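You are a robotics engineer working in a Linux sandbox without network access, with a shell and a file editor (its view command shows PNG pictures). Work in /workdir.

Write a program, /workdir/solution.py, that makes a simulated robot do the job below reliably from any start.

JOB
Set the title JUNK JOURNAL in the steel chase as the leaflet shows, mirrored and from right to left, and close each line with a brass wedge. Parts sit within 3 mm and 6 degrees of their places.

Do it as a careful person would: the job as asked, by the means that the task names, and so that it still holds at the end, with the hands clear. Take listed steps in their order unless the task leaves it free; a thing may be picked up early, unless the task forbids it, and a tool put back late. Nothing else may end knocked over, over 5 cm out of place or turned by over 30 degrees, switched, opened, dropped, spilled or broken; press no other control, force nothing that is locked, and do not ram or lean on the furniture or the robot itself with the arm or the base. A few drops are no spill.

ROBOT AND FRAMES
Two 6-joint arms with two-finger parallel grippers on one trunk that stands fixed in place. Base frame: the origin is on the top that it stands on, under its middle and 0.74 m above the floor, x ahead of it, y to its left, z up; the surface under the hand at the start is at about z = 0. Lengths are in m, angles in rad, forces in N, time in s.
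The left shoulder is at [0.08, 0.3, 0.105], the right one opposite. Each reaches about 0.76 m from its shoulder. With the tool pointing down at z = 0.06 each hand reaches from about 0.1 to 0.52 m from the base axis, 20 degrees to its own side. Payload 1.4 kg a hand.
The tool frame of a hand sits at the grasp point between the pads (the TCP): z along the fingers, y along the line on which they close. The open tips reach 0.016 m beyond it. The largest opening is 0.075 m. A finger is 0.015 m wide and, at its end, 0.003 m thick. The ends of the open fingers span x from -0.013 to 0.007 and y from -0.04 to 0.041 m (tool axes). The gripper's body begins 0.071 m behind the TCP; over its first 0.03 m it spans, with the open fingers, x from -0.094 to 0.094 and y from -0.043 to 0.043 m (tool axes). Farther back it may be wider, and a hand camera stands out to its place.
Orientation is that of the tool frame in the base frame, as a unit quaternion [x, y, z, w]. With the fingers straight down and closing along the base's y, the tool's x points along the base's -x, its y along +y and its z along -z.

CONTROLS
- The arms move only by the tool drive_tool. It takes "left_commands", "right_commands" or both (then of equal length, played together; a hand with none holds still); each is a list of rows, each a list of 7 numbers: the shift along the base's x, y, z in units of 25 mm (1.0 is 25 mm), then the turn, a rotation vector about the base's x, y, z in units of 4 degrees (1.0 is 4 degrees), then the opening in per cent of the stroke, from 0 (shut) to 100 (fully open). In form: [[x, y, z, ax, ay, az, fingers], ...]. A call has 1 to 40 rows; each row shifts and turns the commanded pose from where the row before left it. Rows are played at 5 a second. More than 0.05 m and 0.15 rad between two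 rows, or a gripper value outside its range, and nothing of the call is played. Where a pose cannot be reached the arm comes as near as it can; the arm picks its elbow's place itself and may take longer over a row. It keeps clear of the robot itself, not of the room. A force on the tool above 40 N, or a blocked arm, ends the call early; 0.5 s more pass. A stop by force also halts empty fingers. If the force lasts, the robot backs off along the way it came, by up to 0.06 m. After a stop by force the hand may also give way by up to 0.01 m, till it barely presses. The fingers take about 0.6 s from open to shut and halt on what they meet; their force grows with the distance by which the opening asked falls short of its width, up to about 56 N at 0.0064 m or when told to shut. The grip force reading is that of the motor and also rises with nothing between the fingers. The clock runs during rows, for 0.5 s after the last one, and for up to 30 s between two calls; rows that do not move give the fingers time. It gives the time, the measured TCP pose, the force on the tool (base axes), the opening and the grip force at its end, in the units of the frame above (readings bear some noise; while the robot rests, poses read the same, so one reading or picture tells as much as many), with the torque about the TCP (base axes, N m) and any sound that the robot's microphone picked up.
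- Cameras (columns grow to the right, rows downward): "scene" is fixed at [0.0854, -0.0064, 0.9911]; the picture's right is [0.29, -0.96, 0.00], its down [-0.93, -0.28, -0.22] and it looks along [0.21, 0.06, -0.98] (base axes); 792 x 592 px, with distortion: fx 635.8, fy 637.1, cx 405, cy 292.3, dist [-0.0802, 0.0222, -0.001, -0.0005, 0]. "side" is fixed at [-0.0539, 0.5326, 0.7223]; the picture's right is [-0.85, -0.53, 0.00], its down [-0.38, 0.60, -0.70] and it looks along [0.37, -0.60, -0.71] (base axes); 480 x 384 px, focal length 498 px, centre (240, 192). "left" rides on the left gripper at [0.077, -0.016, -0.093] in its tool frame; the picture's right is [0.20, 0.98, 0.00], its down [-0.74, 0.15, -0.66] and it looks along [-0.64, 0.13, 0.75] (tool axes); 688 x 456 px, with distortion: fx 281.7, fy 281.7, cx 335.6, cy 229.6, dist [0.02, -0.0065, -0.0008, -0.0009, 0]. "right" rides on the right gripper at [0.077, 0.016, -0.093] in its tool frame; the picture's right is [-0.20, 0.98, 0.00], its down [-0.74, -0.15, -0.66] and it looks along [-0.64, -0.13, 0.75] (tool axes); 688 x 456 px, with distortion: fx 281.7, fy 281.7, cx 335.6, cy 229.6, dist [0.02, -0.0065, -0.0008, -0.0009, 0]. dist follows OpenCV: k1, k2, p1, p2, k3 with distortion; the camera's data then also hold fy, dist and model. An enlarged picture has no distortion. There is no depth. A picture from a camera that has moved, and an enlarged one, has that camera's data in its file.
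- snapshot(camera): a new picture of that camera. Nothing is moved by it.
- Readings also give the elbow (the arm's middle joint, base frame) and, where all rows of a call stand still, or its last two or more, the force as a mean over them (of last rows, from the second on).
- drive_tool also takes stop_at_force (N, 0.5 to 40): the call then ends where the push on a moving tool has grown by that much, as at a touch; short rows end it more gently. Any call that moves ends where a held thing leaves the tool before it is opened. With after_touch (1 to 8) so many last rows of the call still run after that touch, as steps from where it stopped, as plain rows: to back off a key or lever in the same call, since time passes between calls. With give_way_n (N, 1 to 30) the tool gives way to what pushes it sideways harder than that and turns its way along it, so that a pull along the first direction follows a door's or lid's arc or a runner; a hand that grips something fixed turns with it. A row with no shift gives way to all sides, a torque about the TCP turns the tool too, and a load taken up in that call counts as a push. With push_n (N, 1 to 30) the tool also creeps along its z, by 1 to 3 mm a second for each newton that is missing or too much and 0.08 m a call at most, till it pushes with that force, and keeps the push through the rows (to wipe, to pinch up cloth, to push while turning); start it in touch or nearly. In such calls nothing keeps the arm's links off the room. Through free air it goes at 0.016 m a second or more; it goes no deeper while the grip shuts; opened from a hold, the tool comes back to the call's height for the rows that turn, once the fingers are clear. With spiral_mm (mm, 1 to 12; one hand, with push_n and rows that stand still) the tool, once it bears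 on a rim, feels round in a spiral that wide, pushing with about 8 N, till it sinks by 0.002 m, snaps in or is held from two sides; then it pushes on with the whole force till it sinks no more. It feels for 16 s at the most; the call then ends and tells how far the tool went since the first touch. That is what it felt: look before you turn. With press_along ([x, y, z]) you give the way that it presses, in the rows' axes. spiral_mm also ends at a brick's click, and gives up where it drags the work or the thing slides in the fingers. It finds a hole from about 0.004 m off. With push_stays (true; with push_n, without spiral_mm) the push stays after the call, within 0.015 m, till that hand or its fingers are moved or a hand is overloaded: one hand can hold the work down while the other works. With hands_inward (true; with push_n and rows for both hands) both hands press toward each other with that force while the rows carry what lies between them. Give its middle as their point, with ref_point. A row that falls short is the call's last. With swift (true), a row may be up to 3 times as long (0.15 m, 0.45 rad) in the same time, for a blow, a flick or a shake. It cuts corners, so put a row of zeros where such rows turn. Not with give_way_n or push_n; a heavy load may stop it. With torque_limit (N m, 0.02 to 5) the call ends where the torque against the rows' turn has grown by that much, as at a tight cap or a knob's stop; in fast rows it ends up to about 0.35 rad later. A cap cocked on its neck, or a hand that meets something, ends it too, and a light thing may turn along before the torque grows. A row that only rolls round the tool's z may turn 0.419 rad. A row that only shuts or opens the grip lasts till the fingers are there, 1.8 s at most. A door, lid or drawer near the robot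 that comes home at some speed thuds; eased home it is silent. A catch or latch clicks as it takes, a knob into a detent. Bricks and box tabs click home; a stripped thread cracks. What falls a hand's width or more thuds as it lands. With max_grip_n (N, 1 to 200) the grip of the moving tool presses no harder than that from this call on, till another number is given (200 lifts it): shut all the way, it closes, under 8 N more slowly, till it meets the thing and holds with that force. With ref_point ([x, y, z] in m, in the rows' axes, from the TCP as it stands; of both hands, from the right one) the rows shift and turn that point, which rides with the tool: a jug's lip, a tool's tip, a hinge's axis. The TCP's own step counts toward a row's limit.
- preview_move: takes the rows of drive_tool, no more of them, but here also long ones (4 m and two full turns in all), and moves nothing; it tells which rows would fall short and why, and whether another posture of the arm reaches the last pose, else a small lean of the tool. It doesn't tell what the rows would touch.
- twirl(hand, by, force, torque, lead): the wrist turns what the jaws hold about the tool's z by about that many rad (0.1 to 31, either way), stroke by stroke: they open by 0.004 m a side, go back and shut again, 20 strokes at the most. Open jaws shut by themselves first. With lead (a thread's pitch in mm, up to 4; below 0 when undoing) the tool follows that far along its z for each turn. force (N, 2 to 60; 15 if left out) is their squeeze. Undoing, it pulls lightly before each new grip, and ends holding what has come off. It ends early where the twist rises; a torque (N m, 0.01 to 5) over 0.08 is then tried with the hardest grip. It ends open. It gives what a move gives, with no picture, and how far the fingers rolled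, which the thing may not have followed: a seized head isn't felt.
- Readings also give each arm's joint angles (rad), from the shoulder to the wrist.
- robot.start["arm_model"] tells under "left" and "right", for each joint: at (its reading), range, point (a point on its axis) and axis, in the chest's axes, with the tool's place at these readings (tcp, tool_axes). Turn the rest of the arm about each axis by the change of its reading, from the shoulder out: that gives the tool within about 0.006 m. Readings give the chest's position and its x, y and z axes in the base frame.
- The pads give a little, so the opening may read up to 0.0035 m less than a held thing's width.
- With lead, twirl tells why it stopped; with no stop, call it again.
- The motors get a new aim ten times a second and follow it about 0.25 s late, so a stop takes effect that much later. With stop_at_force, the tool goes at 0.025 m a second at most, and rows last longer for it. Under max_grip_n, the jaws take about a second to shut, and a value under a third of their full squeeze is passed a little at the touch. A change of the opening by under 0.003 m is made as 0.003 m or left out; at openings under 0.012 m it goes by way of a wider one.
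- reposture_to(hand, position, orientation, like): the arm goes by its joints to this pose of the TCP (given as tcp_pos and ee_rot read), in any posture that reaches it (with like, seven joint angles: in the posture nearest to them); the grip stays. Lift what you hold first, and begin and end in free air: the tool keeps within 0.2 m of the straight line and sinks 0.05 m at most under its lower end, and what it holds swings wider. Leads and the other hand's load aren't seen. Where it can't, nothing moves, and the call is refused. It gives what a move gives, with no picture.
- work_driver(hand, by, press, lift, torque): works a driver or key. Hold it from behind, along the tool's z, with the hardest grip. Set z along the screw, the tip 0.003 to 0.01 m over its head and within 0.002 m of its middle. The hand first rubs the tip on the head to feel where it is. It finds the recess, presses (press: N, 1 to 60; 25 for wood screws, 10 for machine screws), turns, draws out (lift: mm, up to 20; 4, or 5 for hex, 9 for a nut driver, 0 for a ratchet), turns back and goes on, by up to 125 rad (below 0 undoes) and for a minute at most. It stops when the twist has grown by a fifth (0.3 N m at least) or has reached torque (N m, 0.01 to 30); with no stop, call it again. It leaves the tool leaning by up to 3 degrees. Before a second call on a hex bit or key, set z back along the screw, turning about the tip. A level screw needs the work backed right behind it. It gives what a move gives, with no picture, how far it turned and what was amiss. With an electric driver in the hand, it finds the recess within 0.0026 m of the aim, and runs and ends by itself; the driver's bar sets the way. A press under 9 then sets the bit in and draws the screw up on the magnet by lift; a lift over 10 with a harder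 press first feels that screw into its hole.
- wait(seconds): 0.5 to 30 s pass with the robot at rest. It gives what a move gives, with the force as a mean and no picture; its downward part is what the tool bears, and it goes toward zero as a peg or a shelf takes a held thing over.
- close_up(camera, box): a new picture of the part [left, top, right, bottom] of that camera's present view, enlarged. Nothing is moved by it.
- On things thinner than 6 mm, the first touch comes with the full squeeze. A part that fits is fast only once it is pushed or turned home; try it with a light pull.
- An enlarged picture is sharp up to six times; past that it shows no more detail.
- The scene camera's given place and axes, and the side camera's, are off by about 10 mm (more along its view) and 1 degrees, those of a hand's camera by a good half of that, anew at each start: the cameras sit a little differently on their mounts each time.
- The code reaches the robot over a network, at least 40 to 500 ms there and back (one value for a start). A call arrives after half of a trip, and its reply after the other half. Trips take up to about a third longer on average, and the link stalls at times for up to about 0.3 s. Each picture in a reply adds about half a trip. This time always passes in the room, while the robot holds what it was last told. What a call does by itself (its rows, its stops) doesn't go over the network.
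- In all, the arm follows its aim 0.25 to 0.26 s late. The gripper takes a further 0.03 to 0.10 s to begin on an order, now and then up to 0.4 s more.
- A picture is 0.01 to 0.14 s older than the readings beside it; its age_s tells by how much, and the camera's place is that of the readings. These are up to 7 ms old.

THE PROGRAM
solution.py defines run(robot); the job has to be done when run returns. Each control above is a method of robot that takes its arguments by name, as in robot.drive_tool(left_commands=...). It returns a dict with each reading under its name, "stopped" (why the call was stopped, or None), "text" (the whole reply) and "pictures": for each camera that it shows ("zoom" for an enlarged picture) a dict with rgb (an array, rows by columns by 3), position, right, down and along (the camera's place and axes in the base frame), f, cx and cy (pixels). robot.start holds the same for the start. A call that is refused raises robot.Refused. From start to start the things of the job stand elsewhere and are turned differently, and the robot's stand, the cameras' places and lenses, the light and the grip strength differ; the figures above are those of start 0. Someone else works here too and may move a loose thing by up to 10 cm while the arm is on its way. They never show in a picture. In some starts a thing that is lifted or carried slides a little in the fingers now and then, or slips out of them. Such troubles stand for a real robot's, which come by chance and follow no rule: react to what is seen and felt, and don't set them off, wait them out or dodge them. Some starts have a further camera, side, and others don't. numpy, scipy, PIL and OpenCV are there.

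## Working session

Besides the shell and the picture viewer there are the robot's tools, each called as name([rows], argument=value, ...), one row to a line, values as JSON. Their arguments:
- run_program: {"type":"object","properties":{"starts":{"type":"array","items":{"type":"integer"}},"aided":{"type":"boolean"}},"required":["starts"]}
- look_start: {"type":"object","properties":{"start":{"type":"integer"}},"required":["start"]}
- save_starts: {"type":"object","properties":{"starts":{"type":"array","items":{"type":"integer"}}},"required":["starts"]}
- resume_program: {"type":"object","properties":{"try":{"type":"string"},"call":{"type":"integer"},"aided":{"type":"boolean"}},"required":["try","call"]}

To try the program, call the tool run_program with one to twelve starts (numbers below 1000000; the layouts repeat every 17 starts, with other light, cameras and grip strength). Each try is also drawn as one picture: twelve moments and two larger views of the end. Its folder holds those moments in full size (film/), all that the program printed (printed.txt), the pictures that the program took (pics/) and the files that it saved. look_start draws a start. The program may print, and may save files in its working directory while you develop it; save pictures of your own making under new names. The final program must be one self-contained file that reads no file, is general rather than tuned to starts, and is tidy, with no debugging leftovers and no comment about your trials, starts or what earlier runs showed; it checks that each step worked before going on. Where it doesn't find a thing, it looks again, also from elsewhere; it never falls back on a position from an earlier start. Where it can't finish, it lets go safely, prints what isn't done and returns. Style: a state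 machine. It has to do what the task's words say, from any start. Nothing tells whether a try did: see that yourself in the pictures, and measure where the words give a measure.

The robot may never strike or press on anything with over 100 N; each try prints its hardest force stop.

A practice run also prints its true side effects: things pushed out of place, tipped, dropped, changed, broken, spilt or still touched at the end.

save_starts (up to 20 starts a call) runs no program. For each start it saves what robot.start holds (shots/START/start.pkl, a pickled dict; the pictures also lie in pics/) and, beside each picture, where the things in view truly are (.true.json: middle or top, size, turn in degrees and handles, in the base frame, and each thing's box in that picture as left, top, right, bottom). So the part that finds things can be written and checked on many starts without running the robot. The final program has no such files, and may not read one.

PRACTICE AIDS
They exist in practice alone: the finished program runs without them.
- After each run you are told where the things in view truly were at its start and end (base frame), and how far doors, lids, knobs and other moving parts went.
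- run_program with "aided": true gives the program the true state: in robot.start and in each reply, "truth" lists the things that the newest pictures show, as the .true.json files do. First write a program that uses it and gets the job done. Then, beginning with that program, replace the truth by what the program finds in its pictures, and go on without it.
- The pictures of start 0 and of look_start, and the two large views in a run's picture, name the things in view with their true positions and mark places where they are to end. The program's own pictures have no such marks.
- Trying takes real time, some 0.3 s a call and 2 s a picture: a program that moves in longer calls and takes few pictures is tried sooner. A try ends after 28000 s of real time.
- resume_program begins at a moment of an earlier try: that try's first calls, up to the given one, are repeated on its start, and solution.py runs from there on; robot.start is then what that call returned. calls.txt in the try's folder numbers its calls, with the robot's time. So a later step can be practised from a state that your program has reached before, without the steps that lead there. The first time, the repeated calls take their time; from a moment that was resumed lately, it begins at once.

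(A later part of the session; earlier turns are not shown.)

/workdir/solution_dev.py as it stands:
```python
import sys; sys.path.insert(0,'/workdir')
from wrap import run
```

run_program(starts=[140,141,142,143,144,145,146,147,148,149,150,151])

```text
start 140: the program ran to its end; ended at 362 s after 186 calls; force stops 0; side effects: none; picture: runs/026_start140/film.png
truly, at the start (base frame, m): type chase middle [0.39, -0.335, 0.008], turned -99.0 degrees; letter j block middle [0.249, -0.427, 0.012], turned 143.0 degrees; letter u block middle [0.239, -0.165, 0.012], turned -177.0 degrees; letter n block middle [0.156, -0.481, 0.012], turned -109.0 degrees; letter k block middle [0.218, -0.474, 0.012], turned -54.0 degrees; brass wedge middle [0.402, -0.568, 0.011], turned -148.0 degrees; letter j block middle [0.098, -0.142, 0.012], turned 95.0 degrees; letter o block middle [0.24, -0.38, 0.012], turned 45.0 degrees; letter u block middle [0.442, -0.085, 0.012], turned -111.0 degrees; letter r block middle [0.495, -0.208, 0.012], turned -8.0 degrees; letter n block middle [0.455, -0.505, 0.012], turned -39.0 degrees; letter a block middle [0.274, -0.577, 0.012], turned -99.0 degrees; letter l block middle [0.319, -0.191, 0.012], turned -115.0 degrees; brass wedge middle [0.382, -0.477, 0.011], turned -104.0 degrees; ticket rack middle [0.377, 0.23, 0.023], turned -90.0 degrees; keeper bar middle [0.48, 0.23, 0.011], turned -88.0 degrees
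truly, at the end (base frame, m): type chase middle [0.39, -0.335, 0.008], turned -99.0 degrees; letter j block middle [0.413, -0.378, 0.019], turned -99.0 degrees; letter u block middle [0.416, -0.36, 0.019], turned -99.0 degrees; letter n block middle [0.419, -0.34, 0.019], turned 81.0 degrees; letter k block middle [0.237, -0.361, 0.01], turned -41.0 degrees; brass wedge middle [0.402, -0.568, 0.011], turned -148.0 degrees; letter j block middle [0.098, -0.142, 0.012], turned 95.0 degrees; letter o block middle [0.239, -0.394, 0.012], turned 58.0 degrees; letter u block middle [0.442, -0.085, 0.012], turned -111.0 degrees; letter r block middle [0.495, -0.208, 0.012], turned -8.0 degrees; letter n block middle [0.455, -0.505, 0.012], turned -39.0 degrees; letter a block middle [0.274, -0.577, 0.012], turned -99.0 degrees; letter l block middle [0.319, -0.191, 0.012], turned -115.0 degrees; brass wedge middle [0.382, -0.477, 0.011], turned -104.0 degrees; orange ticket pack middle [0.257, 0.341, 0.007], turned -83.0 degrees; marbled section middle [0.05, -0.824, 0.013], turned -89.0 degrees
carry: stopped in row 14 (right hand): the held thing left the tool; the commanded pose is now the measured one
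set_down: out of reach
set_down: out of reach
set_down: out of reach
set_down: out of reach
set_down: out of reach
set_down: out of reach
set_down: out of reach
set_down: out of reach
set_down: out of reach
set_down: out of reach
set_down: out of reach
set_down: out of reach
set_down: out of reach
Not set: K of JUNK, W of JUNK, J of JOURNAL, O of JOURNAL, U of JOURNAL, R of JOURNAL, N of JOURNAL, A of JOURNAL, L of JOURNAL, W of JOURNAL

start 141: the program ran to its end; ended at 1003 s after 470 calls; force stops 0; side effects: none; picture: runs/026_start141/film.png
truly, at the start (base frame, m): type chase middle [0.368, -0.001, 0.008], turned -88.0 degrees; letter j block middle [0.104, -0.047, 0.012], turned 118.0 degrees; letter u block middle [0.316, 0.158, 0.012], turned -113.0 degrees; letter n block middle [0.484, -0.028, 0.012], turned -96.0 degrees; letter k block middle [0.276, 0.217, 0.012], turned -41.0 degrees; brass wedge middle [0.252, -0.173, 0.011], turned 99.0 degrees; letter j block middle [0.256, 0.036, 0.012], turned -44.0 degrees; letter o block middle [0.502, 0.092, 0.012], turned -102.0 degrees; letter u block middle [0.443, 0.242, 0.012], turned -61.0 degrees; letter r block middle [0.268, 0.115, 0.012], turned 71.0 degrees; letter n block middle [0.412, -0.201, 0.012], turned -48.0 degrees; letter a block middle [0.502, -0.122, 0.012], turned 73.0 degrees; letter l block middle [0.251, -0.072, 0.012], turned 0.0 degrees; brass wedge middle [0.35, -0.174, 0.011], turned 45.0 degrees; purple ticket pack middle [0.257, 0.395, 0.007], turned -87.0 degrees; green ticket pack middle [0.257, 0.469, 0.007], turned -94.0 degrees
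truly, at the end (base frame, m): type chase middle [0.368, -0.001, 0.008], turned -88.0 degrees; letter j block middle [0.34, -0.073, 0.019], turned -88.0 degrees; letter u block middle [0.398, -0.022, 0.019], turned -88.0 degrees; letter n block middle [0.337, 0.007, 0.019], turned 92.0 degrees; letter k block middle [0.397, 0.021, 0.019], turned -88.0 degrees; brass wedge middle [0.397, 0.04, 0.018], turned 91.0 degrees; letter j block middle [0.398, -0.04, 0.019], turned -88.0 degrees; letter o block middle [0.339, -0.053, 0.019], turned 92.0 degrees; letter u block middle [0.339, -0.032, 0.019], turned -88.0 degrees; letter r block middle [0.338, -0.013, 0.019], turned -88.0 degrees; letter n block middle [0.398, -0.001, 0.019], turned 92.0 degrees; letter a block middle [0.336, 0.03, 0.019], turned -88.0 degrees; letter l block middle [0.336, 0.051, 0.019], turned -88.0 degrees; brass wedge middle [0.336, 0.067, 0.018], turned 92.0 degrees; page rest middle [0.12, -0.562, 0.006], turned -90.0 degrees; music section middle [0.05, -0.562, 0.013], turned -89.0 degrees
line_up: the part doesn't come in line with the slot
grasp: N isn't where it was seen
Both lines are set and wedged.

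start 142: the program ran to its end; ended at 1238 s after 637 calls; force stops 0; side effects: none; picture: runs/026_start142/film.png
truly, at the start (base frame, m): type chase middle [0.45, -0.019, 0.008], turned 89.0 degrees; letter j block middle [0.279, -0.032, 0.012], turned -129.0 degrees; letter u block middle [0.359, 0.162, 0.012], turned 40.0 degrees; letter n block middle [0.466, -0.2, 0.012], turned -5.0 degrees; letter k block middle [0.292, 0.166, 0.012], turned -24.0 degrees; brass wedge middle [0.252, -0.17, 0.011], turned 158.0 degrees; letter j block middle [0.418, 0.263, 0.012], turned 169.0 degrees; letter o block middle [0.322, -0.022, 0.012], turned -180.0 degrees; letter u block middle [0.27, 0.259, 0.012], turned 122.0 degrees; letter r block middle [0.417, 0.172, 0.012], turned -109.0 degrees; letter n block middle [0.341, 0.031, 0.012], turned -124.0 degrees; letter a block middle [0.366, -0.209, 0.012], turned -7.0 degrees; letter l block middle [0.188, -0.151, 0.012], turned -19.0 degrees; brass wedge middle [0.302, -0.074, 0.011], turned 115.0 degrees; purple ticket pack middle [0.257, 0.345, 0.007], turned -87.0 degrees; green ticket pack middle [0.257, 0.419, 0.007], turned -94.0 degrees
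truly, at the end (base frame, m): type chase middle [0.45, -0.019, 0.008], turned 89.0 degrees; letter j block middle [0.482, 0.051, 0.019], turned 89.0 degrees; letter u block middle [0.481, 0.01, 0.019], turned 89.0 degrees; letter n block middle [0.48, -0.029, 0.019], turned 89.0 degrees; letter k block middle [0.42, -0.04, 0.019], turned 90.0 degrees; brass wedge middle [0.48, -0.089, 0.018], turned 90.0 degrees; letter j block middle [0.421, 0.02, 0.019], turned 89.0 degrees; letter o block middle [0.481, 0.032, 0.019], turned 89.0 degrees; letter u block middle [0.421, 0.003, 0.019], turned 89.0 degrees; letter r block middle [0.481, -0.009, 0.019], turned 89.0 degrees; letter n block middle [0.421, -0.018, 0.019], turned -91.0 degrees; letter a block middle [0.48, -0.052, 0.019], turned 89.0 degrees; letter l block middle [0.479, -0.073, 0.019], turned 89.0 degrees; brass wedge middle [0.42, -0.059, 0.018], turned 90.0 degrees; marbled section middle [0.05, -0.524, 0.013], turned -89.0 degrees; music section middle [0.05, -0.612, 0.013], turned -89.0 degrees
grasp: J isn't where it was seen
lower: the part doesn't enter the slot
inspect: a part doesn't sit in its place
inspect: a part doesn't sit in its place
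carry: stopped in row 15 (right hand): the held thing left the tool; the commanded pose is now the measured one
lower: the part doesn't enter the slot
Both lines are set and wedged.

start 143: the program ran to its end; ended at 916 s after 370 calls; force stops 0; side effects: none; picture: runs/026_start143/film.png
truly, at the start (base frame, m): type chase middle [0.378, -0.246, 0.008], turned -89.0 degrees; letter j block middle [0.358, -0.45, 0.012], turned 164.0 degrees; letter u block middle [0.309, -0.028, 0.012], turned 159.0 degrees; letter n block middle [0.257, -0.239, 0.012], turned -143.0 degrees; letter k block middle [0.506, -0.125, 0.012], turned -65.0 degrees; brass wedge middle [0.249, -0.539, 0.011], turned 101.0 degrees; letter j block middle [0.494, -0.252, 0.012], turned -46.0 degrees; letter o block middle [0.484, -0.196, 0.012], turned 67.0 degrees; letter u block middle [0.278, -0.163, 0.012], turned 28.0 degrees; letter r block middle [0.374, 0.014, 0.012], turned -105.0 degrees; letter n block middle [0.303, -0.398, 0.012], turned -77.0 degrees; letter a block middle [0.145, -0.375, 0.012], turned -107.0 degrees; letter l block middle [0.474, 0.005, 0.012], turned -160.0 degrees; brass wedge middle [0.24, -0.401, 0.011], turned 2.0 degrees; ticket rack middle [0.377, 0.33, 0.023], turned -90.0 degrees; keeper bar middle [0.48, 0.33, 0.011], turned -88.0 degrees
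truly, at the end (base frame, m): type chase middle [0.378, -0.246, 0.008], turned -89.0 degrees; letter j block middle [0.408, -0.285, 0.019], turned -89.0 degrees; letter u block middle [0.408, -0.267, 0.019], turned -89.0 degrees; letter n block middle [0.407, -0.246, 0.019], turned -89.0 degrees; letter k block middle [0.407, -0.225, 0.019], turned -89.0 degrees; brass wedge middle [0.346, -0.177, 0.018], turned -89.0 degrees; letter j block middle [0.349, -0.317, 0.019], turned -89.0 degrees; letter o block middle [0.348, -0.298, 0.019], turned 91.0 degrees; letter u block middle [0.348, -0.276, 0.019], turned -89.0 degrees; letter r block middle [0.348, -0.257, 0.019], turned -89.0 degrees; letter n block middle [0.347, -0.237, 0.019], turned 91.0 degrees; letter a block middle [0.347, -0.214, 0.019], turned -89.0 degrees; letter l block middle [0.347, -0.193, 0.019], turned -89.0 degrees; brass wedge middle [0.407, -0.206, 0.018], turned 90.0 degrees; marbled section middle [0.05, -0.724, 0.013], turned -89.0 degrees; orange ticket pack middle [0.257, 0.441, 0.007], turned -83.0 degrees
Both lines are set and wedged.

start 144: the program ran to its end; ended at 872 s after 383 calls; force stops 0; side effects: none; picture: runs/026_start144/film.png
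truly, at the start (base frame, m): type chase middle [0.332, -0.027, 0.008], turned -89.0 degrees; letter j block middle [0.342, -0.201, 0.012], turned 11.0 degrees; letter u block middle [0.394, 0.233, 0.012], turned 81.0 degrees; letter n block middle [0.408, -0.198, 0.012], turned -74.0 degrees; letter k block middle [0.194, 0.147, 0.012], turned -113.0 degrees; brass wedge middle [0.098, -0.022, 0.011], turned -179.0 degrees; letter j block middle [0.429, 0.018, 0.012], turned -18.0 degrees; letter o block middle [0.427, -0.266, 0.012], turned -15.0 degrees; letter u block middle [0.229, -0.113, 0.012], turned -17.0 degrees; letter r block middle [0.433, 0.116, 0.012], turned -10.0 degrees; letter n block middle [0.302, 0.133, 0.012], turned -36.0 degrees; letter a block middle [0.159, -0.122, 0.012], turned 102.0 degrees; letter l block middle [0.194, 0.09, 0.012], turned 5.0 degrees; brass wedge middle [0.227, -0.2, 0.011], turned -166.0 degrees; purple ticket pack middle [0.207, 0.395, 0.007], turned -87.0 degrees; green ticket pack middle [0.207, 0.469, 0.007], turned -94.0 degrees
truly, at the end (base frame, m): type chase middle [0.332, -0.027, 0.008], turned -89.0 degrees; letter j block middle [0.304, -0.099, 0.019], turned -89.0 degrees; letter u block middle [0.303, -0.058, 0.019], turned -89.0 degrees; letter n block middle [0.363, -0.027, 0.019], turned -89.0 degrees; letter k block middle [0.361, -0.006, 0.019], turned -89.0 degrees; brass wedge middle [0.3, 0.044, 0.018], turned -88.0 degrees; letter j block middle [0.363, -0.066, 0.019], turned -89.0 degrees; letter o block middle [0.304, -0.079, 0.019], turned 91.0 degrees; letter u block middle [0.363, -0.048, 0.019], turned -89.0 degrees; letter r block middle [0.302, -0.039, 0.019], turned -89.0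 degrees; letter n block middle [0.302, -0.019, 0.019], turned -89.0 degrees; letter a block middle [0.301, 0.004, 0.019], turned -89.0 degrees; letter l block middle [0.301, 0.025, 0.019], turned -89.0 degrees; brass wedge middle [0.361, 0.012, 0.018], turned -89.0 degrees; page rest middle [0.07, -0.562, 0.006], turned -90.0 degrees; music section middle [0.0, -0.562, 0.013], turned -89.0 degrees
Both lines are set and wedged.

start 145: the program ran to its end; ended at 685 s after 363 calls; force stops 0; side effects: none; picture: runs/026_start145/film.png
truly, at the start (base frame, m): type chase middle [0.381, -0.413, 0.008], turned -88.0 degrees; letter j block middle [0.292, -0.636, 0.012], turned 50.0 degrees; letter u block middle [0.363, -0.565, 0.012], turned -89.0 degrees; letter n block middle [0.488, -0.582, 0.012], turned -55.0 degrees; letter k block middle [0.317, -0.234, 0.012], turned 16.0 degrees; brass wedge middle [0.212, -0.634, 0.011], turned -47.0 degrees; letter j block middle [0.278, -0.152, 0.012], turned -15.0 degrees; letter o block middle [0.3, -0.707, 0.012], turned -101.0 degrees; letter u block middle [0.494, -0.414, 0.012], turned -123.0 degrees; letter r block middle [0.501, -0.299, 0.012], turned 167.0 degrees; letter n block middle [0.205, -0.522, 0.012], turned -108.0 degrees; letter a block middle [0.256, -0.403, 0.012], turned -64.0 degrees; letter l block middle [0.467, -0.184, 0.012], turned -16.0 degrees; brass wedge middle [0.156, -0.585, 0.011], turned 59.0 degrees; orange ticket pack middle [0.257, 0.241, 0.007], turned -83.0 degrees; ticket rack middle [0.377, 0.13, 0.023], turned -90.0 degrees
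truly, at the end (base frame, m): type chase middle [0.381, -0.413, 0.008], turned -88.0 degrees; letter j block middle [0.412, -0.451, 0.019], turned -88.0 degrees; letter u block middle [0.411, -0.433, 0.019], turned -88.0 degrees; letter n block middle [0.35, -0.405, 0.019], turned -88.0 degrees; letter k block middle [0.41, -0.391, 0.019], turned -88.0 degrees; brass wedge middle [0.409, -0.373, 0.018], turned 92.0 degrees; letter j block middle [0.353, -0.485, 0.019], turned -88.0 degrees; letter o block middle [0.353, -0.465, 0.019], turned -88.0 degrees; letter u block middle [0.352, -0.444, 0.019], turned -88.0 degrees; letter r block middle [0.351, -0.425, 0.019], turned -88.0 degrees; letter n block middle [0.411, -0.413, 0.019], turned 92.0 degrees; letter a block middle [0.35, -0.382, 0.019], turned -88.0 degrees; letter l block middle [0.349, -0.361, 0.019], turned -88.0 degrees; brass wedge middle [0.348, -0.344, 0.018], turned -89.0 degrees; orange ticket pack middle [0.257, 0.241, 0.007], turned -83.0 degrees; marbled section middle [0.05, -0.924, 0.013], turned -89.0 degrees
Both lines are set and wedged.

start 146: the program ran to its end; ended at 1065 s after 500 calls; force stops 0; side effects: none; picture: runs/026_start146/film.png
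truly, at the start (base frame, m): type chase middle [0.366, 0.0, 0.008], turned -88.0 degrees; letter j block middle [0.172, -0.135, 0.012], turned -11.0 degrees; letter u block middle [0.467, 0.201, 0.012], turned 121.0 degrees; letter n block middle [0.491, -0.007, 0.012], turned -179.0 degrees; letter k block middle [0.501, -0.232, 0.012], turned 98.0 degrees; brass wedge middle [0.307, -0.171, 0.011], turned 7.0 degrees; letter j block middle [0.218, 0.086, 0.012], turned 87.0 degrees; letter o block middle [0.22, -0.101, 0.012], turned -168.0 degrees; letter u block middle [0.213, -0.041, 0.012], turned 74.0 degrees; letter r block middle [0.132, 0.165, 0.012], turned -77.0 degrees; letter n block middle [0.249, 0.034, 0.012], turned 92.0 degrees; letter a block middle [0.352, -0.177, 0.012], turned 111.0 degrees; letter l block middle [0.397, 0.235, 0.012], turned 143.0 degrees; brass wedge middle [0.399, -0.156, 0.011], turned 98.0 degrees; purple ticket pack middle [0.257, 0.345, 0.007], turned -87.0 degrees; green ticket pack middle [0.257, 0.419, 0.007], turned -94.0 degrees
truly, at the end (base frame, m): type chase middle [0.366, 0.0, 0.008], turned -88.0 degrees; letter j block middle [0.339, -0.072, 0.019], turned -88.0 degrees; letter u block middle [0.337, -0.031, 0.019], turned -88.0 degrees; letter n block middle [0.336, 0.008, 0.019], turned 92.0 degrees; letter k block middle [0.395, 0.022, 0.019], turned -88.0 degrees; brass wedge middle [0.333, 0.067, 0.018], turned 92.0 degrees; letter j block middle [0.398, -0.038, 0.019], turned -88.0 degrees; letter o block middle [0.338, -0.053, 0.019], turned -88.0 degrees; letter u block middle [0.397, -0.02, 0.019], turned -88.0 degrees; letter r block middle [0.336, -0.012, 0.019], turned -88.0 degrees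; letter n block middle [0.396, 0.0, 0.019], turned 92.0 degrees; letter a block middle [0.334, 0.031, 0.019], turned -88.0 degrees; letter l block middle [0.334, 0.052, 0.019], turned -88.0 degrees; brass wedge middle [0.394, 0.041, 0.018], turned 92.0 degrees; marbled section middle [0.05, -0.524, 0.013], turned -89.0 degrees; music section middle [0.05, -0.612, 0.013], turned -89.0 degrees
approach: J isn't where it was seen
grasp: out of reach
Both lines are set and wedged.

start 147: the program ran to its end; ended at 782 s after 353 calls; force stops 0; side effects: none; picture: runs/026_start147/film.png
truly, at the start (base frame, m): type chase middle [0.387, -0.312, 0.008], turned -87.0 degrees; letter j block middle [0.246, -0.602, 0.012], turned -96.0 degrees; letter u block middle [0.362, -0.481, 0.012], turned 140.0 degrees; letter n block middle [0.42, -0.489, 0.012], turned 92.0 degrees; letter k block middle [0.5, -0.308, 0.012], turned -100.0 degrees; brass wedge middle [0.163, -0.386, 0.011], turned 180.0 degrees; letter j block middle [0.233, -0.16, 0.012], turned 94.0 degrees; letter o block middle [0.239, -0.547, 0.012], turned 125.0 degrees; letter u block middle [0.254, -0.376, 0.012], turned -177.0 degrees; letter r block middle [0.393, -0.125, 0.012], turned 149.0 degrees; letter n block middle [0.265, -0.696, 0.012], turned 15.0 degrees; letter a block middle [0.283, -0.437, 0.012], turned -35.0 degrees; letter l block middle [0.441, -0.532, 0.012], turned 18.0 degrees; brass wedge middle [0.236, -0.493, 0.011], turned 116.0 degrees; ticket rack middle [0.377, 0.23, 0.023], turned -90.0 degrees; keeper bar middle [0.48, 0.23, 0.011], turned -88.0 degrees
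truly, at the end (base frame, m): type chase middle [0.387, -0.312, 0.008], turned -87.0 degrees; letter j block middle [0.36, -0.384, 0.019], turned -87.0 degrees; letter u block middle [0.358, -0.343, 0.019], turned -87.0 degrees; letter n block middle [0.357, -0.304, 0.019], turned -88.0 degrees; letter k block middle [0.417, -0.29, 0.019], turned -87.0 degrees; brass wedge middle [0.354, -0.244, 0.018], turned -88.0 degrees; letter j block middle [0.419, -0.35, 0.019], turned -87.0 degrees; letter o block middle [0.359, -0.365, 0.019], turned 93.0 degrees; letter u block middle [0.418, -0.332, 0.019], turned -87.0 degrees; letter r block middle [0.358, -0.324, 0.019], turned -88.0 degrees; letter n block middle [0.418, -0.311, 0.019], turned -87.0 degrees; letter a block middle [0.356, -0.281, 0.019], turned -88.0 degrees; letter l block middle [0.355, -0.26, 0.019], turned -88.0 degrees; brass wedge middle [0.416, -0.272, 0.018], turned -88.0 degrees; marbled section middle [0.05, -0.824, 0.013], turned -89.0 degrees; moth section middle [0.19, -0.824, 0.013], turned -91.0 degrees
Both lines are set and wedged.

start 148: the program ran to its end; ended at 1100 s after 502 calls; force stops 0; side effects: none; picture: runs/026_start148/film.png
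truly, at the start (base frame, m): type chase middle [0.353, 0.062, 0.008], turned -77.0 degrees; letter j block middle [0.328, -0.294, 0.012], turned -43.0 degrees; letter u block middle [0.171, 0.213, 0.012], turned 74.0 degrees; letter n block middle [0.454, -0.255, 0.012], turned -174.0 degrees; letter k block middle [0.463, -0.162, 0.012], turned 47.0 degrees; brass wedge middle [0.082, -0.146, 0.011], turned -38.0 degrees; letter j block middle [0.31, 0.237, 0.012], turned 167.0 degrees; letter o block middle [0.49, -0.02, 0.012], turned 164.0 degrees; letter u block middle [0.487, 0.093, 0.012], turned 77.0 degrees; letter r block middle [0.244, 0.249, 0.012], turned 75.0 degrees; letter n block middle [0.499, -0.079, 0.012], turned -123.0 degrees; letter a block middle [0.378, -0.199, 0.012], turned 145.0 degrees; letter l block middle [0.506, 0.249, 0.012], turned -75.0 degrees; brass wedge middle [0.267, -0.195, 0.011], turned -121.0 degrees; purple ticket pack middle [0.257, 0.395, 0.007], turned -87.0 degrees; green ticket pack middle [0.257, 0.469, 0.007], turned -94.0 degrees
truly, at the end (base frame, m): type chase middle [0.353, 0.062, 0.008], turned -77.0 degrees; letter j block middle [0.391, 0.031, 0.019], turned -76.0 degrees; letter u block middle [0.331, 0.026, 0.019], turned -77.0 degrees; letter n block middle [0.322, 0.064, 0.019], turned -77.0 degrees; letter k block middle [0.377, 0.09, 0.019], turned -77.0 degrees; brass wedge middle [0.373, 0.108, 0.018], turned -77.0 degrees; letter j block middle [0.34, -0.014, 0.019], turned -77.0 degrees; letter o block middle [0.336, 0.005, 0.019], turned 103.0 degrees; letter u block middle [0.387, 0.048, 0.019], turned -76.0 degrees; letter r block middle [0.326, 0.045, 0.019], turned -77.0 degrees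; letter n block middle [0.382, 0.069, 0.019], turned -77.0 degrees; letter a block middle [0.316, 0.087, 0.019], turned -77.0 degrees; letter l block middle [0.311, 0.107, 0.019], turned -77.0 degrees; brass wedge middle [0.307, 0.124, 0.018], turned -76.0 degrees; music section middle [0.05, -0.562, 0.013], turned -89.0 degrees; page rest middle [0.12, -0.562, 0.006], turned -90.0 degrees
approach: U isn't where it was seen
Both lines are set and wedged.

start 149: the program ran to its end; ended at 1421 s after 671 calls; force stops 0; side effects: none; picture: runs/026_start149/film.png
truly, at the start (base frame, m): type chase middle [0.389, -0.005, 0.008], turned 1.0 degrees; letter j block middle [0.337, -0.097, 0.012], turned -110.0 degrees; letter u block middle [0.257, 0.198, 0.012], turned -135.0 degrees; letter n block middle [0.29, -0.33, 0.012], turned -140.0 degrees; letter k block middle [0.337, 0.221, 0.012], turned -10.0 degrees; brass wedge middle [0.402, -0.379, 0.011], turned -115.0 degrees; letter j block middle [0.166, 0.041, 0.012], turned 155.0 degrees; letter o block middle [0.354, -0.214, 0.012], turned -158.0 degrees; letter u block middle [0.308, 0.151, 0.012], turned -87.0 degrees; letter r block middle [0.364, 0.1, 0.012], turned -124.0 degrees; letter n block middle [0.233, -0.088, 0.012], turned 155.0 degrees; letter a block middle [0.145, -0.1, 0.012], turned -132.0 degrees; letter l block middle [0.29, -0.141, 0.012], turned -15.0 degrees; brass wedge middle [0.445, -0.139, 0.011], turned -112.0 degrees; purple ticket pack middle [0.257, 0.295, 0.007], turned -87.0 degrees; green ticket pack middle [0.257, 0.369, 0.007], turned -94.0 degrees
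truly, at the end (base frame, m): type chase middle [0.389, -0.005, 0.008], turned 1.0 degrees; letter j block middle [0.428, 0.026, 0.019], turned 1.0 degrees; letter u block middle [0.419, -0.034, 0.019], turned 1.0 degrees; letter n block middle [0.38, -0.035, 0.019], turned 1.0 degrees; letter k block middle [0.368, 0.025, 0.019], turned 1.0 degrees; brass wedge middle [0.349, 0.024, 0.018], turned -179.0 degrees; letter j block middle [0.461, -0.033, 0.019], turned 1.0 degrees; letter o block middle [0.441, -0.034, 0.019], turned -179.0 degrees; letter u block middle [0.41, 0.026, 0.019], turned 1.0 degrees; letter r block middle [0.4, -0.035, 0.019], turned 1.0 degrees; letter n block middle [0.389, 0.025, 0.019], turned -179.0 degrees; letter a block middle [0.356, -0.036, 0.019], turned 1.0 degrees; letter l block middle [0.335, -0.036, 0.019], turned 1.0 degrees; brass wedge middle [0.319, -0.036, 0.018], turned -179.0 degrees; marbled section middle [0.05, -0.574, 0.013], turned -89.0 degrees; moth section middle [0.19, -0.574, 0.013], turned -91.0 degrees
carry: stopped in row 6 (right hand): the held thing left the tool; the commanded pose is now the measured one
approach: out of reach
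approach: out of reach
set_down: stopped in row 6 (right hand): the held thing left the tool; the commanded pose is now the measured one
carry: stopped in row 6 (right hand): the held thing left the tool; the commanded pose is now the measured one
Both lines are set and wedged.

start 150: the program ran to its end; ended at 683 s after 343 calls; force stops 0; side effects: none; picture: runs/026_start150/film.png
truly, at the start (base frame, m): type chase middle [0.38, -0.331, 0.008], turned -87.0 degrees; letter j block middle [0.239, -0.5, 0.012], turned 6.0 degrees; letter u block middle [0.488, -0.342, 0.012], turned -178.0 degrees; letter n block middle [0.346, -0.557, 0.012], turned 82.0 degrees; letter k block middle [0.215, -0.158, 0.012], turned -174.0 degrees; brass wedge middle [0.277, -0.54, 0.011], turned -29.0 degrees; letter j block middle [0.496, -0.237, 0.012], turned 137.0 degrees; letter o block middle [0.46, -0.126, 0.012], turned -3.0 degrees; letter u block middle [0.106, -0.12, 0.012], turned -124.0 degrees; letter r block middle [0.245, -0.232, 0.012], turned 81.0 degrees; letter n block middle [0.155, -0.481, 0.012], turned -80.0 degrees; letter a block middle [0.262, -0.356, 0.012], turned 68.0 degrees; letter l block middle [0.196, -0.057, 0.012], turned -157.0 degrees; brass wedge middle [0.22, -0.439, 0.011], turned -179.0 degrees; ticket rack middle [0.377, 0.23, 0.023], turned -90.0 degrees; keeper bar middle [0.48, 0.23, 0.011], turned -88.0 degrees
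truly, at the end (base frame, m): type chase middle [0.38, -0.331, 0.008], turned -87.0 degrees; letter j block middle [0.353, -0.402, 0.019], turned -87.0 degrees; letter u block middle [0.351, -0.361, 0.019], turned -87.0 degrees; letter n block middle [0.41, -0.33, 0.019], turned -87.0 degrees; letter k block middle [0.409, -0.308, 0.019], turned -87.0 degrees; brass wedge middle [0.346, -0.261, 0.018], turned 93.0 degrees; letter j block middle [0.412, -0.368, 0.019], turned -87.0 degrees; letter o block middle [0.353, -0.383, 0.019], turned -87.0 degrees; letter u block middle [0.411, -0.35, 0.019], turned -87.0 degrees; letter r block middle [0.35, -0.342, 0.019], turned -87.0 degrees; letter n block middle [0.349, -0.322, 0.019], turned 93.0 degrees; letter a block middle [0.348, -0.299, 0.019], turned -87.0 degrees; letter l block middle [0.347, -0.278, 0.019], turned -87.0 degrees; brass wedge middle [0.408, -0.29, 0.018], turned -87.0 degrees; orange ticket pack middle [0.257, 0.341, 0.007], turned -83.0 degrees; marbled section middle [0.05, -0.824, 0.013], turned -89.0 degrees
line_up: the part has shifted in the fingers
Both lines are set and wedged.

start 151: the program ran to its end; ended at 1078 s after 493 calls; force stops 0; side effects: none; picture: runs/026_start151/film.png
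truly, at the start (base frame, m): type chase middle [0.383, 0.0, 0.008], turned -92.0 degrees; letter j block middle [0.412, -0.265, 0.012], turned 71.0 degrees; letter u block middle [0.242, 0.134, 0.012], turned 167.0 degrees; letter n block middle [0.231, -0.047, 0.012], turned 22.0 degrees; letter k block middle [0.298, 0.143, 0.012], turned -57.0 degrees; brass wedge middle [0.192, -0.18, 0.011], turned -49.0 degrees; letter j block middle [0.396, 0.169, 0.012], turned 132.0 degrees; letter o block middle [0.191, 0.046, 0.012], turned -164.0 degrees; letter u block middle [0.459, 0.253, 0.012], turned 14.0 degrees; letter r block middle [0.38, 0.233, 0.012], turned -24.0 degrees; letter n block middle [0.498, -0.037, 0.012], turned 57.0 degrees; letter a block middle [0.203, -0.099, 0.012], turned 81.0 degrees; letter l block middle [0.49, -0.125, 0.012], turned 147.0 degrees; brass wedge middle [0.279, -0.184, 0.011], turned 73.0 degrees; purple ticket pack middle [0.257, 0.395, 0.007], turned -87.0 degrees; green ticket pack middle [0.257, 0.469, 0.007], turned -94.0 degrees
truly, at the end (base frame, m): type chase middle [0.383, 0.0, 0.008], turned -92.0 degrees; letter j block middle [0.411, -0.04, 0.019], turned -92.0 degrees; letter u block middle [0.352, -0.029, 0.019], turned -92.0 degrees; letter n block middle [0.413, -0.002, 0.019], turned 88.0 degrees; letter k block middle [0.414, 0.02, 0.019], turned -92.0 degrees; brass wedge middle [0.414, 0.038, 0.018], turned -93.0 degrees; letter j block middle [0.35, -0.07, 0.019], turned -92.0 degrees; letter o block middle [0.351, -0.05, 0.019], turned -92.0 degrees; letter u block middle [0.412, -0.023, 0.019], turned -92.0 degrees; letter r block middle [0.352, -0.01, 0.019], turned -92.0 degrees; letter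 n block middle [0.353, 0.011, 0.019], turned 87.0 degrees; letter a block middle [0.354, 0.035, 0.019], turned -92.0 degrees; letter l block middle [0.356, 0.056, 0.019], turned -93.0 degrees; brass wedge middle [0.356, 0.072, 0.018], turned 87.0 degrees; music section middle [0.05, -0.562, 0.013], turned -89.0 degrees; page rest middle [0.12, -0.562, 0.006], turned -90.0 degrees
lower: the part doesn't enter the slot
approach: W isn't where it was seen
Both lines are set and wedged.
```

```bash
cd /workdir; ls runs/026_start140 runs/026_start140/film | head -40; tail -75 runs/026_start140/calls.txt | cut -c1-200
```

```text
runs/026_start140:
calls.txt
film
film.png
pics
printed.txt
solution.py

runs/026_start140/film:
00_0s.png
01_16s.png
02_45s.png
03_63s.png
04_89s.png
05_105s.png
06_136s.png
07_166s.png
08_215s.png
09_246s.png
10_318s.png
11_362s.png
112 221.5 s snapshot
113 221.8 s close_up
114 225.4 s drive_tool
115 225.5 s snapshot
116 225.9 s close_up
117 232.8 s drive_tool
118 233.0 s close_up
119 233.3 s snapshot
120 233.6 s close_up
121 234.5 s close_up
122 235.4 s close_up
123 236.6 s close_up
124 237.5 s close_up
125 238.3 s close_up
126 239.3 s close_up
127 240.4 s close_up
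128 240.7 s snapshot
129 241.0 s close_up
130 242.1 s close_up
131 243.2 s close_up
132 244.1 s close_up
133 245.1 s close_up
134 246.3 s close_up
135 252.2 s drive_tool
136 252.4 s snapshot
137 252.6 s close_up
138 262.2 s drive_tool
139 262.3 s close_up
140 275.8 s drive_tool
141 276.0 s close_up
142 283.0 s drive_tool
143 283.1 s close_up
144 287.7 s preview_move
145 287.8 s preview_move
146 296.5 s drive_tool
147 298.4 s drive_tool
148 298.5 s snapshot
149 298.9 s close_up
150 300.3 s drive_tool
151 305.8 s drive_tool
152 305.9 s close_up
153 309.7 s drive_tool
154 309.8 s close_up
155 311.8 s drive_tool
156 313.4 s drive_tool
157 317.9 s drive_tool
158 319.4 s drive_tool
159 320.6 s drive_tool
160 322.0 s drive_tool
161 323.2 s drive_tool
162 324.6 s drive_tool
163 325.9 s drive_tool
164 327.3 s drive_tool
165 328.5 s drive_tool
166 330.0 s drive_tool
167 331.2 s drive_tool
168 332.6 s drive_tool
169 333.9 s drive_tool
170 335.4 s drive_tool
171 336.6 s drive_tool
172 338.1 s drive_tool
173 339.3 s drive_tool
174 340.7 s drive_tool
175 342.0 s drive_tool
176 343.4 s drive_tool
177 344.6 s drive_tool
178 346.1 s drive_tool
179 347.3 s drive_tool
180 348.8 s drive_tool
181 350.0 s drive_tool
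182 351.2 s drive_tool
183 352.1 s drive_tool
184 353.7 s drive_tool
185 355.8 s drive_tool
186 361.4 s drive_tool
```

View /workdir/runs/026_start140/film.png

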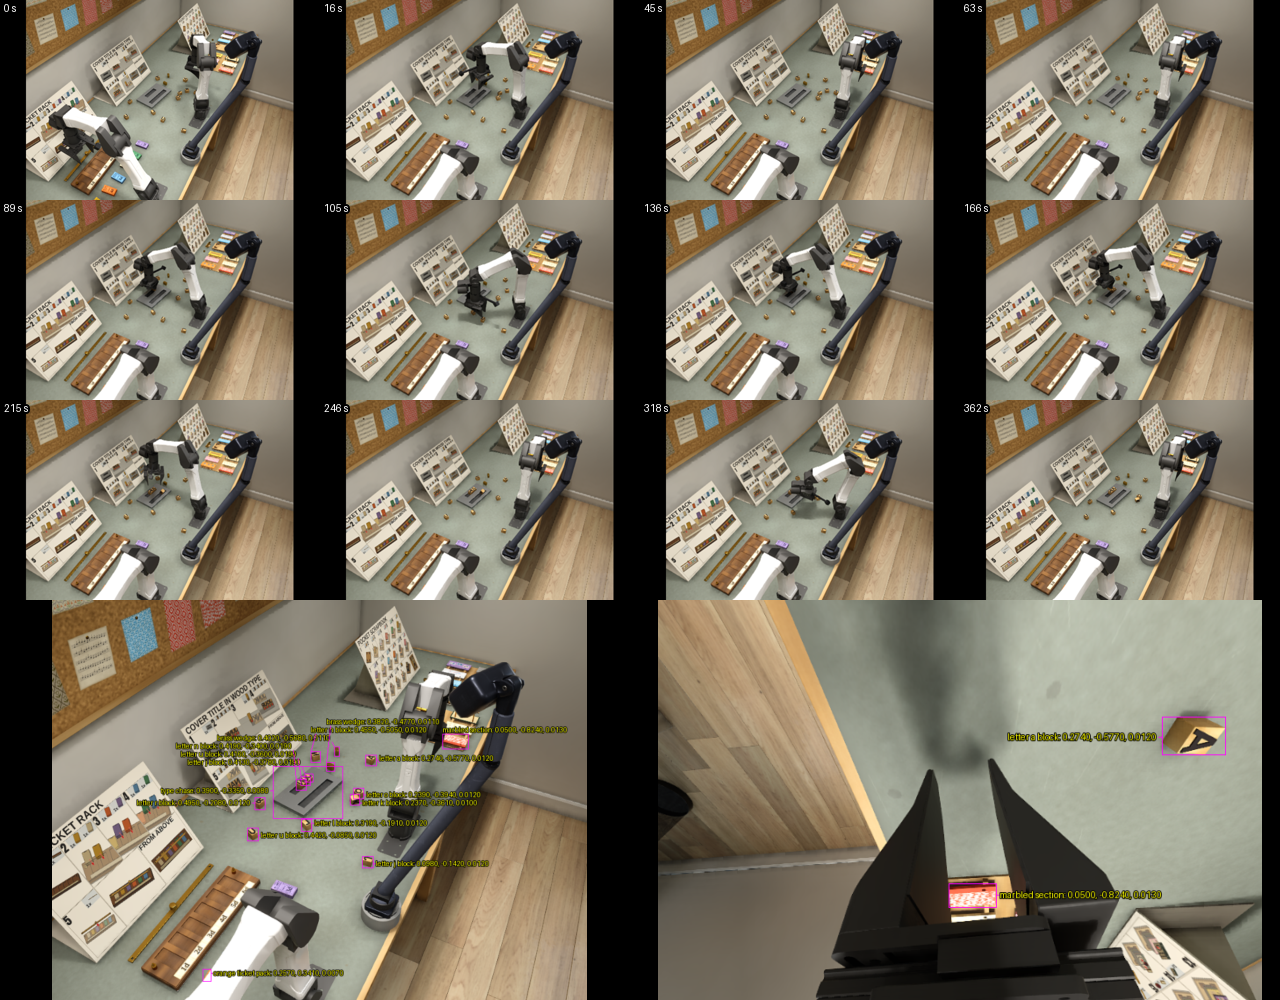

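```bash
cd /workdir && cp solution.py solution_026.py && cp solution_dev.py solution.py
```

```text
(no output)
```

run_program(starts=[140,142,146,149], aided=true)

```text
start 140: the program ran to its end; ended at 684 s after 340 calls; force stops 0; side effects: none; picture: runs/027_start140/film.png
truly, at the start (base frame, m): type chase middle [0.39, -0.335, 0.008], turned -99.0 degrees; letter j block middle [0.249, -0.427, 0.012], turned 143.0 degrees; letter u block middle [0.239, -0.165, 0.012], turned -177.0 degrees; letter n block middle [0.156, -0.481, 0.012], turned -109.0 degrees; letter k block middle [0.218, -0.474, 0.012], turned -54.0 degrees; brass wedge middle [0.402, -0.568, 0.011], turned -148.0 degrees; letter j block middle [0.098, -0.142, 0.012], turned 95.0 degrees; letter o block middle [0.24, -0.38, 0.012], turned 45.0 degrees; letter u block middle [0.442, -0.085, 0.012], turned -111.0 degrees; letter r block middle [0.495, -0.208, 0.012], turned -8.0 degrees; letter n block middle [0.455, -0.505, 0.012], turned -39.0 degrees; letter a block middle [0.274, -0.577, 0.012], turned -99.0 degrees; letter l block middle [0.319, -0.191, 0.012], turned -115.0 degrees; brass wedge middle [0.382, -0.477, 0.011], turned -104.0 degrees; ticket rack middle [0.377, 0.23, 0.023], turned -90.0 degrees; keeper bar middle [0.48, 0.23, 0.011], turned -88.0 degrees
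truly, at the end (base frame, m): type chase middle [0.39, -0.335, 0.008], turned -99.0 degrees; letter j block middle [0.413, -0.378, 0.019], turned -99.0 degrees; letter u block middle [0.416, -0.361, 0.019], turned -99.0 degrees; letter n block middle [0.419, -0.34, 0.019], turned 81.0 degrees; letter k block middle [0.422, -0.319, 0.019], turned -99.0 degrees; brass wedge middle [0.371, -0.262, 0.018], turned 81.0 degrees; letter j block middle [0.349, -0.4, 0.019], turned -99.0 degrees; letter o block middle [0.352, -0.381, 0.019], turned 81.0 degrees; letter u block middle [0.355, -0.359, 0.019], turned -99.0 degrees; letter r block middle [0.358, -0.341, 0.019], turned -99.0 degrees; letter n block middle [0.362, -0.321, 0.019], turned -99.0 degrees; letter a block middle [0.365, -0.298, 0.019], turned -99.0 degrees; letter l block middle [0.369, -0.277, 0.019], turned -99.0 degrees; brass wedge middle [0.425, -0.302, 0.018], turned -100.0 degrees; orange ticket pack middle [0.257, 0.341, 0.007], turned -83.0 degrees; marbled section middle [0.05, -0.824, 0.013], turned -89.0 degrees
lower: the part doesn't enter the slot
Both lines are set and wedged.
robot time 684 cpu 60 pics 138 calls 340

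start 142: the program ran to its end; ended at 897 s after 436 calls; force stops 0; side effects: none; picture: runs/027_start142/film.png
truly, at the start (base frame, m): type chase middle [0.45, -0.019, 0.008], turned 89.0 degrees; letter j block middle [0.279, -0.032, 0.012], turned -129.0 degrees; letter u block middle [0.359, 0.162, 0.012], turned 40.0 degrees; letter n block middle [0.466, -0.2, 0.012], turned -5.0 degrees; letter k block middle [0.292, 0.166, 0.012], turned -24.0 degrees; brass wedge middle [0.252, -0.17, 0.011], turned 158.0 degrees; letter j block middle [0.418, 0.263, 0.012], turned 169.0 degrees; letter o block middle [0.322, -0.022, 0.012], turned -180.0 degrees; letter u block middle [0.27, 0.259, 0.012], turned 122.0 degrees; letter r block middle [0.417, 0.172, 0.012], turned -109.0 degrees; letter n block middle [0.341, 0.031, 0.012], turned -124.0 degrees; letter a block middle [0.366, -0.209, 0.012], turned -7.0 degrees; letter l block middle [0.188, -0.151, 0.012], turned -19.0 degrees; brass wedge middle [0.302, -0.074, 0.011], turned 115.0 degrees; purple ticket pack middle [0.257, 0.345, 0.007], turned -87.0 degrees; green ticket pack middle [0.257, 0.419, 0.007], turned -94.0 degrees
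truly, at the end (base frame, m): type chase middle [0.45, -0.019, 0.008], turned 89.0 degrees; letter j block middle [0.481, 0.051, 0.019], turned 89.0 degrees; letter u block middle [0.48, 0.01, 0.019], turned 89.0 degrees; letter n block middle [0.48, -0.029, 0.019], turned 89.0 degrees; letter k block middle [0.42, -0.041, 0.019], turned 89.0 degrees; brass wedge middle [0.479, -0.09, 0.018], turned 90.0 degrees; letter j block middle [0.421, 0.02, 0.019], turned 89.0 degrees; letter o block middle [0.481, 0.032, 0.019], turned 89.0 degrees; letter u block middle [0.421, 0.002, 0.019], turned 89.0 degrees; letter r block middle [0.481, -0.009, 0.019], turned 89.0 degrees; letter n block middle [0.421, -0.019, 0.019], turned -91.0 degrees; letter a block middle [0.48, -0.052, 0.019], turned 89.0 degrees; letter l block middle [0.48, -0.073, 0.019], turned 90.0 degrees; brass wedge middle [0.42, -0.059, 0.018], turned 89.0 degrees; marbled section middle [0.05, -0.524, 0.013], turned -89.0 degrees; music section middle [0.05, -0.612, 0.013], turned -89.0 degrees
Both lines are set and wedged.
robot time 897 cpu 74 pics 183 calls 436

start 146: the program ran to its end; ended at 1120 s after 535 calls; force stops 0; side effects: none; picture: runs/027_start146/film.png
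truly, at the start (base frame, m): type chase middle [0.366, 0.0, 0.008], turned -88.0 degrees; letter j block middle [0.172, -0.135, 0.012], turned -11.0 degrees; letter u block middle [0.467, 0.201, 0.012], turned 121.0 degrees; letter n block middle [0.491, -0.007, 0.012], turned -179.0 degrees; letter k block middle [0.501, -0.232, 0.012], turned 98.0 degrees; brass wedge middle [0.307, -0.171, 0.011], turned 7.0 degrees; letter j block middle [0.218, 0.086, 0.012], turned 87.0 degrees; letter o block middle [0.22, -0.101, 0.012], turned -168.0 degrees; letter u block middle [0.213, -0.041, 0.012], turned 74.0 degrees; letter r block middle [0.132, 0.165, 0.012], turned -77.0 degrees; letter n block middle [0.249, 0.034, 0.012], turned 92.0 degrees; letter a block middle [0.352, -0.177, 0.012], turned 111.0 degrees; letter l block middle [0.397, 0.235, 0.012], turned 143.0 degrees; brass wedge middle [0.399, -0.156, 0.011], turned 98.0 degrees; purple ticket pack middle [0.257, 0.345, 0.007], turned -87.0 degrees; green ticket pack middle [0.257, 0.419, 0.007], turned -94.0 degrees
truly, at the end (base frame, m): type chase middle [0.366, 0.0, 0.008], turned -88.0 degrees; letter j block middle [0.398, -0.038, 0.019], turned -88.0 degrees; letter u block middle [0.337, -0.031, 0.019], turned -88.0 degrees; letter n block middle [0.336, 0.008, 0.019], turned 92.0 degrees; letter k block middle [0.395, 0.022, 0.019], turned -88.0 degrees; brass wedge middle [0.394, 0.039, 0.018], turned 92.0 degrees; letter j block middle [0.339, -0.072, 0.019], turned -88.0 degrees; letter o block middle [0.338, -0.053, 0.019], turned -88.0 degrees; letter u block middle [0.397, -0.02, 0.019], turned -88.0 degrees; letter r block middle [0.336, -0.012, 0.019], turned -88.0 degrees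; letter n block middle [0.396, 0.0, 0.019], turned 92.0 degrees; letter a block middle [0.335, 0.031, 0.019], turned -88.0 degrees; letter l block middle [0.334, 0.052, 0.019], turned -88.0 degrees; brass wedge middle [0.332, 0.068, 0.018], turned 92.0 degrees; marbled section middle [0.05, -0.524, 0.013], turned -89.0 degrees; music section middle [0.05, -0.612, 0.013], turned -89.0 degrees
grasp: K isn't where it was seen
carry: stopped in row 6 (right hand): the held thing left the tool; the commanded pose is now the measured one
Both lines are set and wedged.
robot time 1120 cpu 110 pics 224 calls 535

start 149: the program ran to its end; ended at 1171 s after 553 calls; force stops 0; side effects: none; picture: runs/027_start149/film.png
truly, at the start (base frame, m): type chase middle [0.389, -0.005, 0.008], turned 1.0 degrees; letter j block middle [0.337, -0.097, 0.012], turned -110.0 degrees; letter u block middle [0.257, 0.198, 0.012], turned -135.0 degrees; letter n block middle [0.29, -0.33, 0.012], turned -140.0 degrees; letter k block middle [0.337, 0.221, 0.012], turned -10.0 degrees; brass wedge middle [0.402, -0.379, 0.011], turned -115.0 degrees; letter j block middle [0.166, 0.041, 0.012], turned 155.0 degrees; letter o block middle [0.354, -0.214, 0.012], turned -158.0 degrees; letter u block middle [0.308, 0.151, 0.012], turned -87.0 degrees; letter r block middle [0.364, 0.1, 0.012], turned -124.0 degrees; letter n block middle [0.233, -0.088, 0.012], turned 155.0 degrees; letter a block middle [0.145, -0.1, 0.012], turned -132.0 degrees; letter l block middle [0.29, -0.141, 0.012], turned -15.0 degrees; brass wedge middle [0.445, -0.139, 0.011], turned -112.0 degrees; purple ticket pack middle [0.257, 0.295, 0.007], turned -87.0 degrees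; green ticket pack middle [0.257, 0.369, 0.007], turned -94.0 degrees
truly, at the end (base frame, m): type chase middle [0.389, -0.005, 0.008], turned 1.0 degrees; letter j block middle [0.428, 0.026, 0.019], turned 1.0 degrees; letter u block middle [0.42, -0.034, 0.019], turned 1.0 degrees; letter n block middle [0.381, -0.035, 0.019], turned -179.0 degrees; letter k block middle [0.368, 0.025, 0.019], turned 1.0 degrees; brass wedge middle [0.318, -0.036, 0.018], turned -178.0 degrees; letter j block middle [0.461, -0.033, 0.019], turned 1.0 degrees; letter o block middle [0.441, -0.034, 0.019], turned -179.0 degrees; letter u block middle [0.41, 0.026, 0.019], turned 1.0 degrees; letter r block middle [0.401, -0.035, 0.019], turned 1.0 degrees; letter n block middle [0.389, 0.026, 0.019], turned -179.0 degrees; letter a block middle [0.356, -0.035, 0.019], turned 1.0 degrees; letter l block middle [0.334, -0.035, 0.019], turned 1.0 degrees; brass wedge middle [0.349, 0.024, 0.018], turned -179.0 degrees; marbled section middle [0.05, -0.574, 0.013], turned -89.0 degrees; moth section middle [0.19, -0.574, 0.013], turned -91.0 degrees
carry: stopped in row 10 (right hand): the held thing left the tool; the commanded pose is now the measured one
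inspect: a part doesn't sit in its place
lower: the part doesn't enter the slot
Both lines are set and wedged.
robot time 1171 cpu 166 pics 260 calls 553
```

```bash
cd /workdir && cat > solution.py <<'E'
def run(robot):
    print(robot.start["text"][:1500])
E
ls runs/026_start140/pics | tail -8
```

```text
179_right.json
179_right.png
180_zoom.json
180_zoom.png
183_zoom.json
183_zoom.png
185_zoom.json
185_zoom.png
```

resume_program(try="026_start140", call=157, aided=true)

```text
start 140: the program ran to its end; ended at 318 s after 0 calls; force stops 0; side effects: ty k0 is still touched; picture: runs/028_start140/film.png
truly, at the start (base frame, m): type chase middle [0.39, -0.335, 0.008], turned -99.0 degrees; letter j block middle [0.249, -0.427, 0.012], turned 143.0 degrees; letter u block middle [0.239, -0.165, 0.012], turned -177.0 degrees; letter n block middle [0.156, -0.481, 0.012], turned -109.0 degrees; letter k block middle [0.218, -0.474, 0.012], turned -54.0 degrees; brass wedge middle [0.402, -0.568, 0.011], turned -148.0 degrees; letter j block middle [0.098, -0.142, 0.012], turned 95.0 degrees; letter o block middle [0.24, -0.38, 0.012], turned 45.0 degrees; letter u block middle [0.442, -0.085, 0.012], turned -111.0 degrees; letter r block middle [0.495, -0.208, 0.012], turned -8.0 degrees; letter n block middle [0.455, -0.505, 0.012], turned -39.0 degrees; letter a block middle [0.274, -0.577, 0.012], turned -99.0 degrees; letter l block middle [0.319, -0.191, 0.012], turned -115.0 degrees; brass wedge middle [0.382, -0.477, 0.011], turned -104.0 degrees; ticket rack middle [0.377, 0.23, 0.023], turned -90.0 degrees; keeper bar middle [0.48, 0.23, 0.011], turned -88.0 degrees
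truly, at the end (base frame, m): type chase middle [0.39, -0.335, 0.008], turned -99.0 degrees; letter j block middle [0.413, -0.378, 0.019], turned -99.0 degrees; letter u block middle [0.416, -0.36, 0.019], turned -99.0 degrees; letter n block middle [0.419, -0.34, 0.019], turned 81.0 degrees; letter k block middle [0.25, -0.326, 0.055], turned 89.0 degrees; brass wedge middle [0.402, -0.568, 0.011], turned -148.0 degrees; letter j block middle [0.098, -0.142, 0.012], turned 95.0 degrees; letter o block middle [0.24, -0.38, 0.012], turned 45.0 degrees; letter u block middle [0.442, -0.085, 0.012], turned -111.0 degrees; letter r block middle [0.495, -0.208, 0.012], turned -8.0 degrees; letter n block middle [0.455, -0.505, 0.012], turned -39.0 degrees; letter a block middle [0.274, -0.577, 0.012], turned -99.0 degrees; letter l block middle [0.319, -0.191, 0.012], turned -115.0 degrees; brass wedge middle [0.382, -0.477, 0.011], turned -104.0 degrees; orange ticket pack middle [0.257, 0.341, 0.007], turned -83.0 degrees; purple ticket pack middle [0.257, 0.045, 0.007], turned -87.0 degrees
time: 317.9
left_tcp_pos: [0.0755, 0.5392, 0.1291]
left_ee_rot: [-0.683, 0.731, -0.002, -0.001]
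left_force: [0.5, -0.1, -0.2]
left_wrist_torque: [-0.01, 0.01, 0.01]
left_opening: 0.075
left_grasp_force: 0.1
left_joint angles: [-1.506, 0.047, 0.0, 1.761, 1.337, 1.571, -0.002]
left_elbow: [0.0621, 0.332, 0.3691]
right_tcp_pos: [0.2463, -0.3142, 0.0669]
right_ee_rot: [-0.04, 0.943, -0.292, 0.153]
right_force: [0.7, -0.1, 1.2]
right_wrist_torque: [0.0, -0.02, -0.01]
right_opening: 0.0196
right_grasp_force: 54.8
right_joint angles: [0.44, -0.271, 0.0, 2.391, 0.953, 2.241, 0.333]
right_elbow: [0.0141, -0.321, 0.3594]
right hand out of reach, approached as far as the arm can: row 19 (row 19: the arm would meet the robot's body; short by 0.001 m and 0.105 rad)
right joints allow a turn about the tool's z of: [1.745, 0.0]
chest position: [-0.0, 0.0001, 0.1049]
chest axes: [[1.0, 0.0, 0.0], [0.0, 1.0, 0.0], [0.0, 0.0, 1.0]]
```

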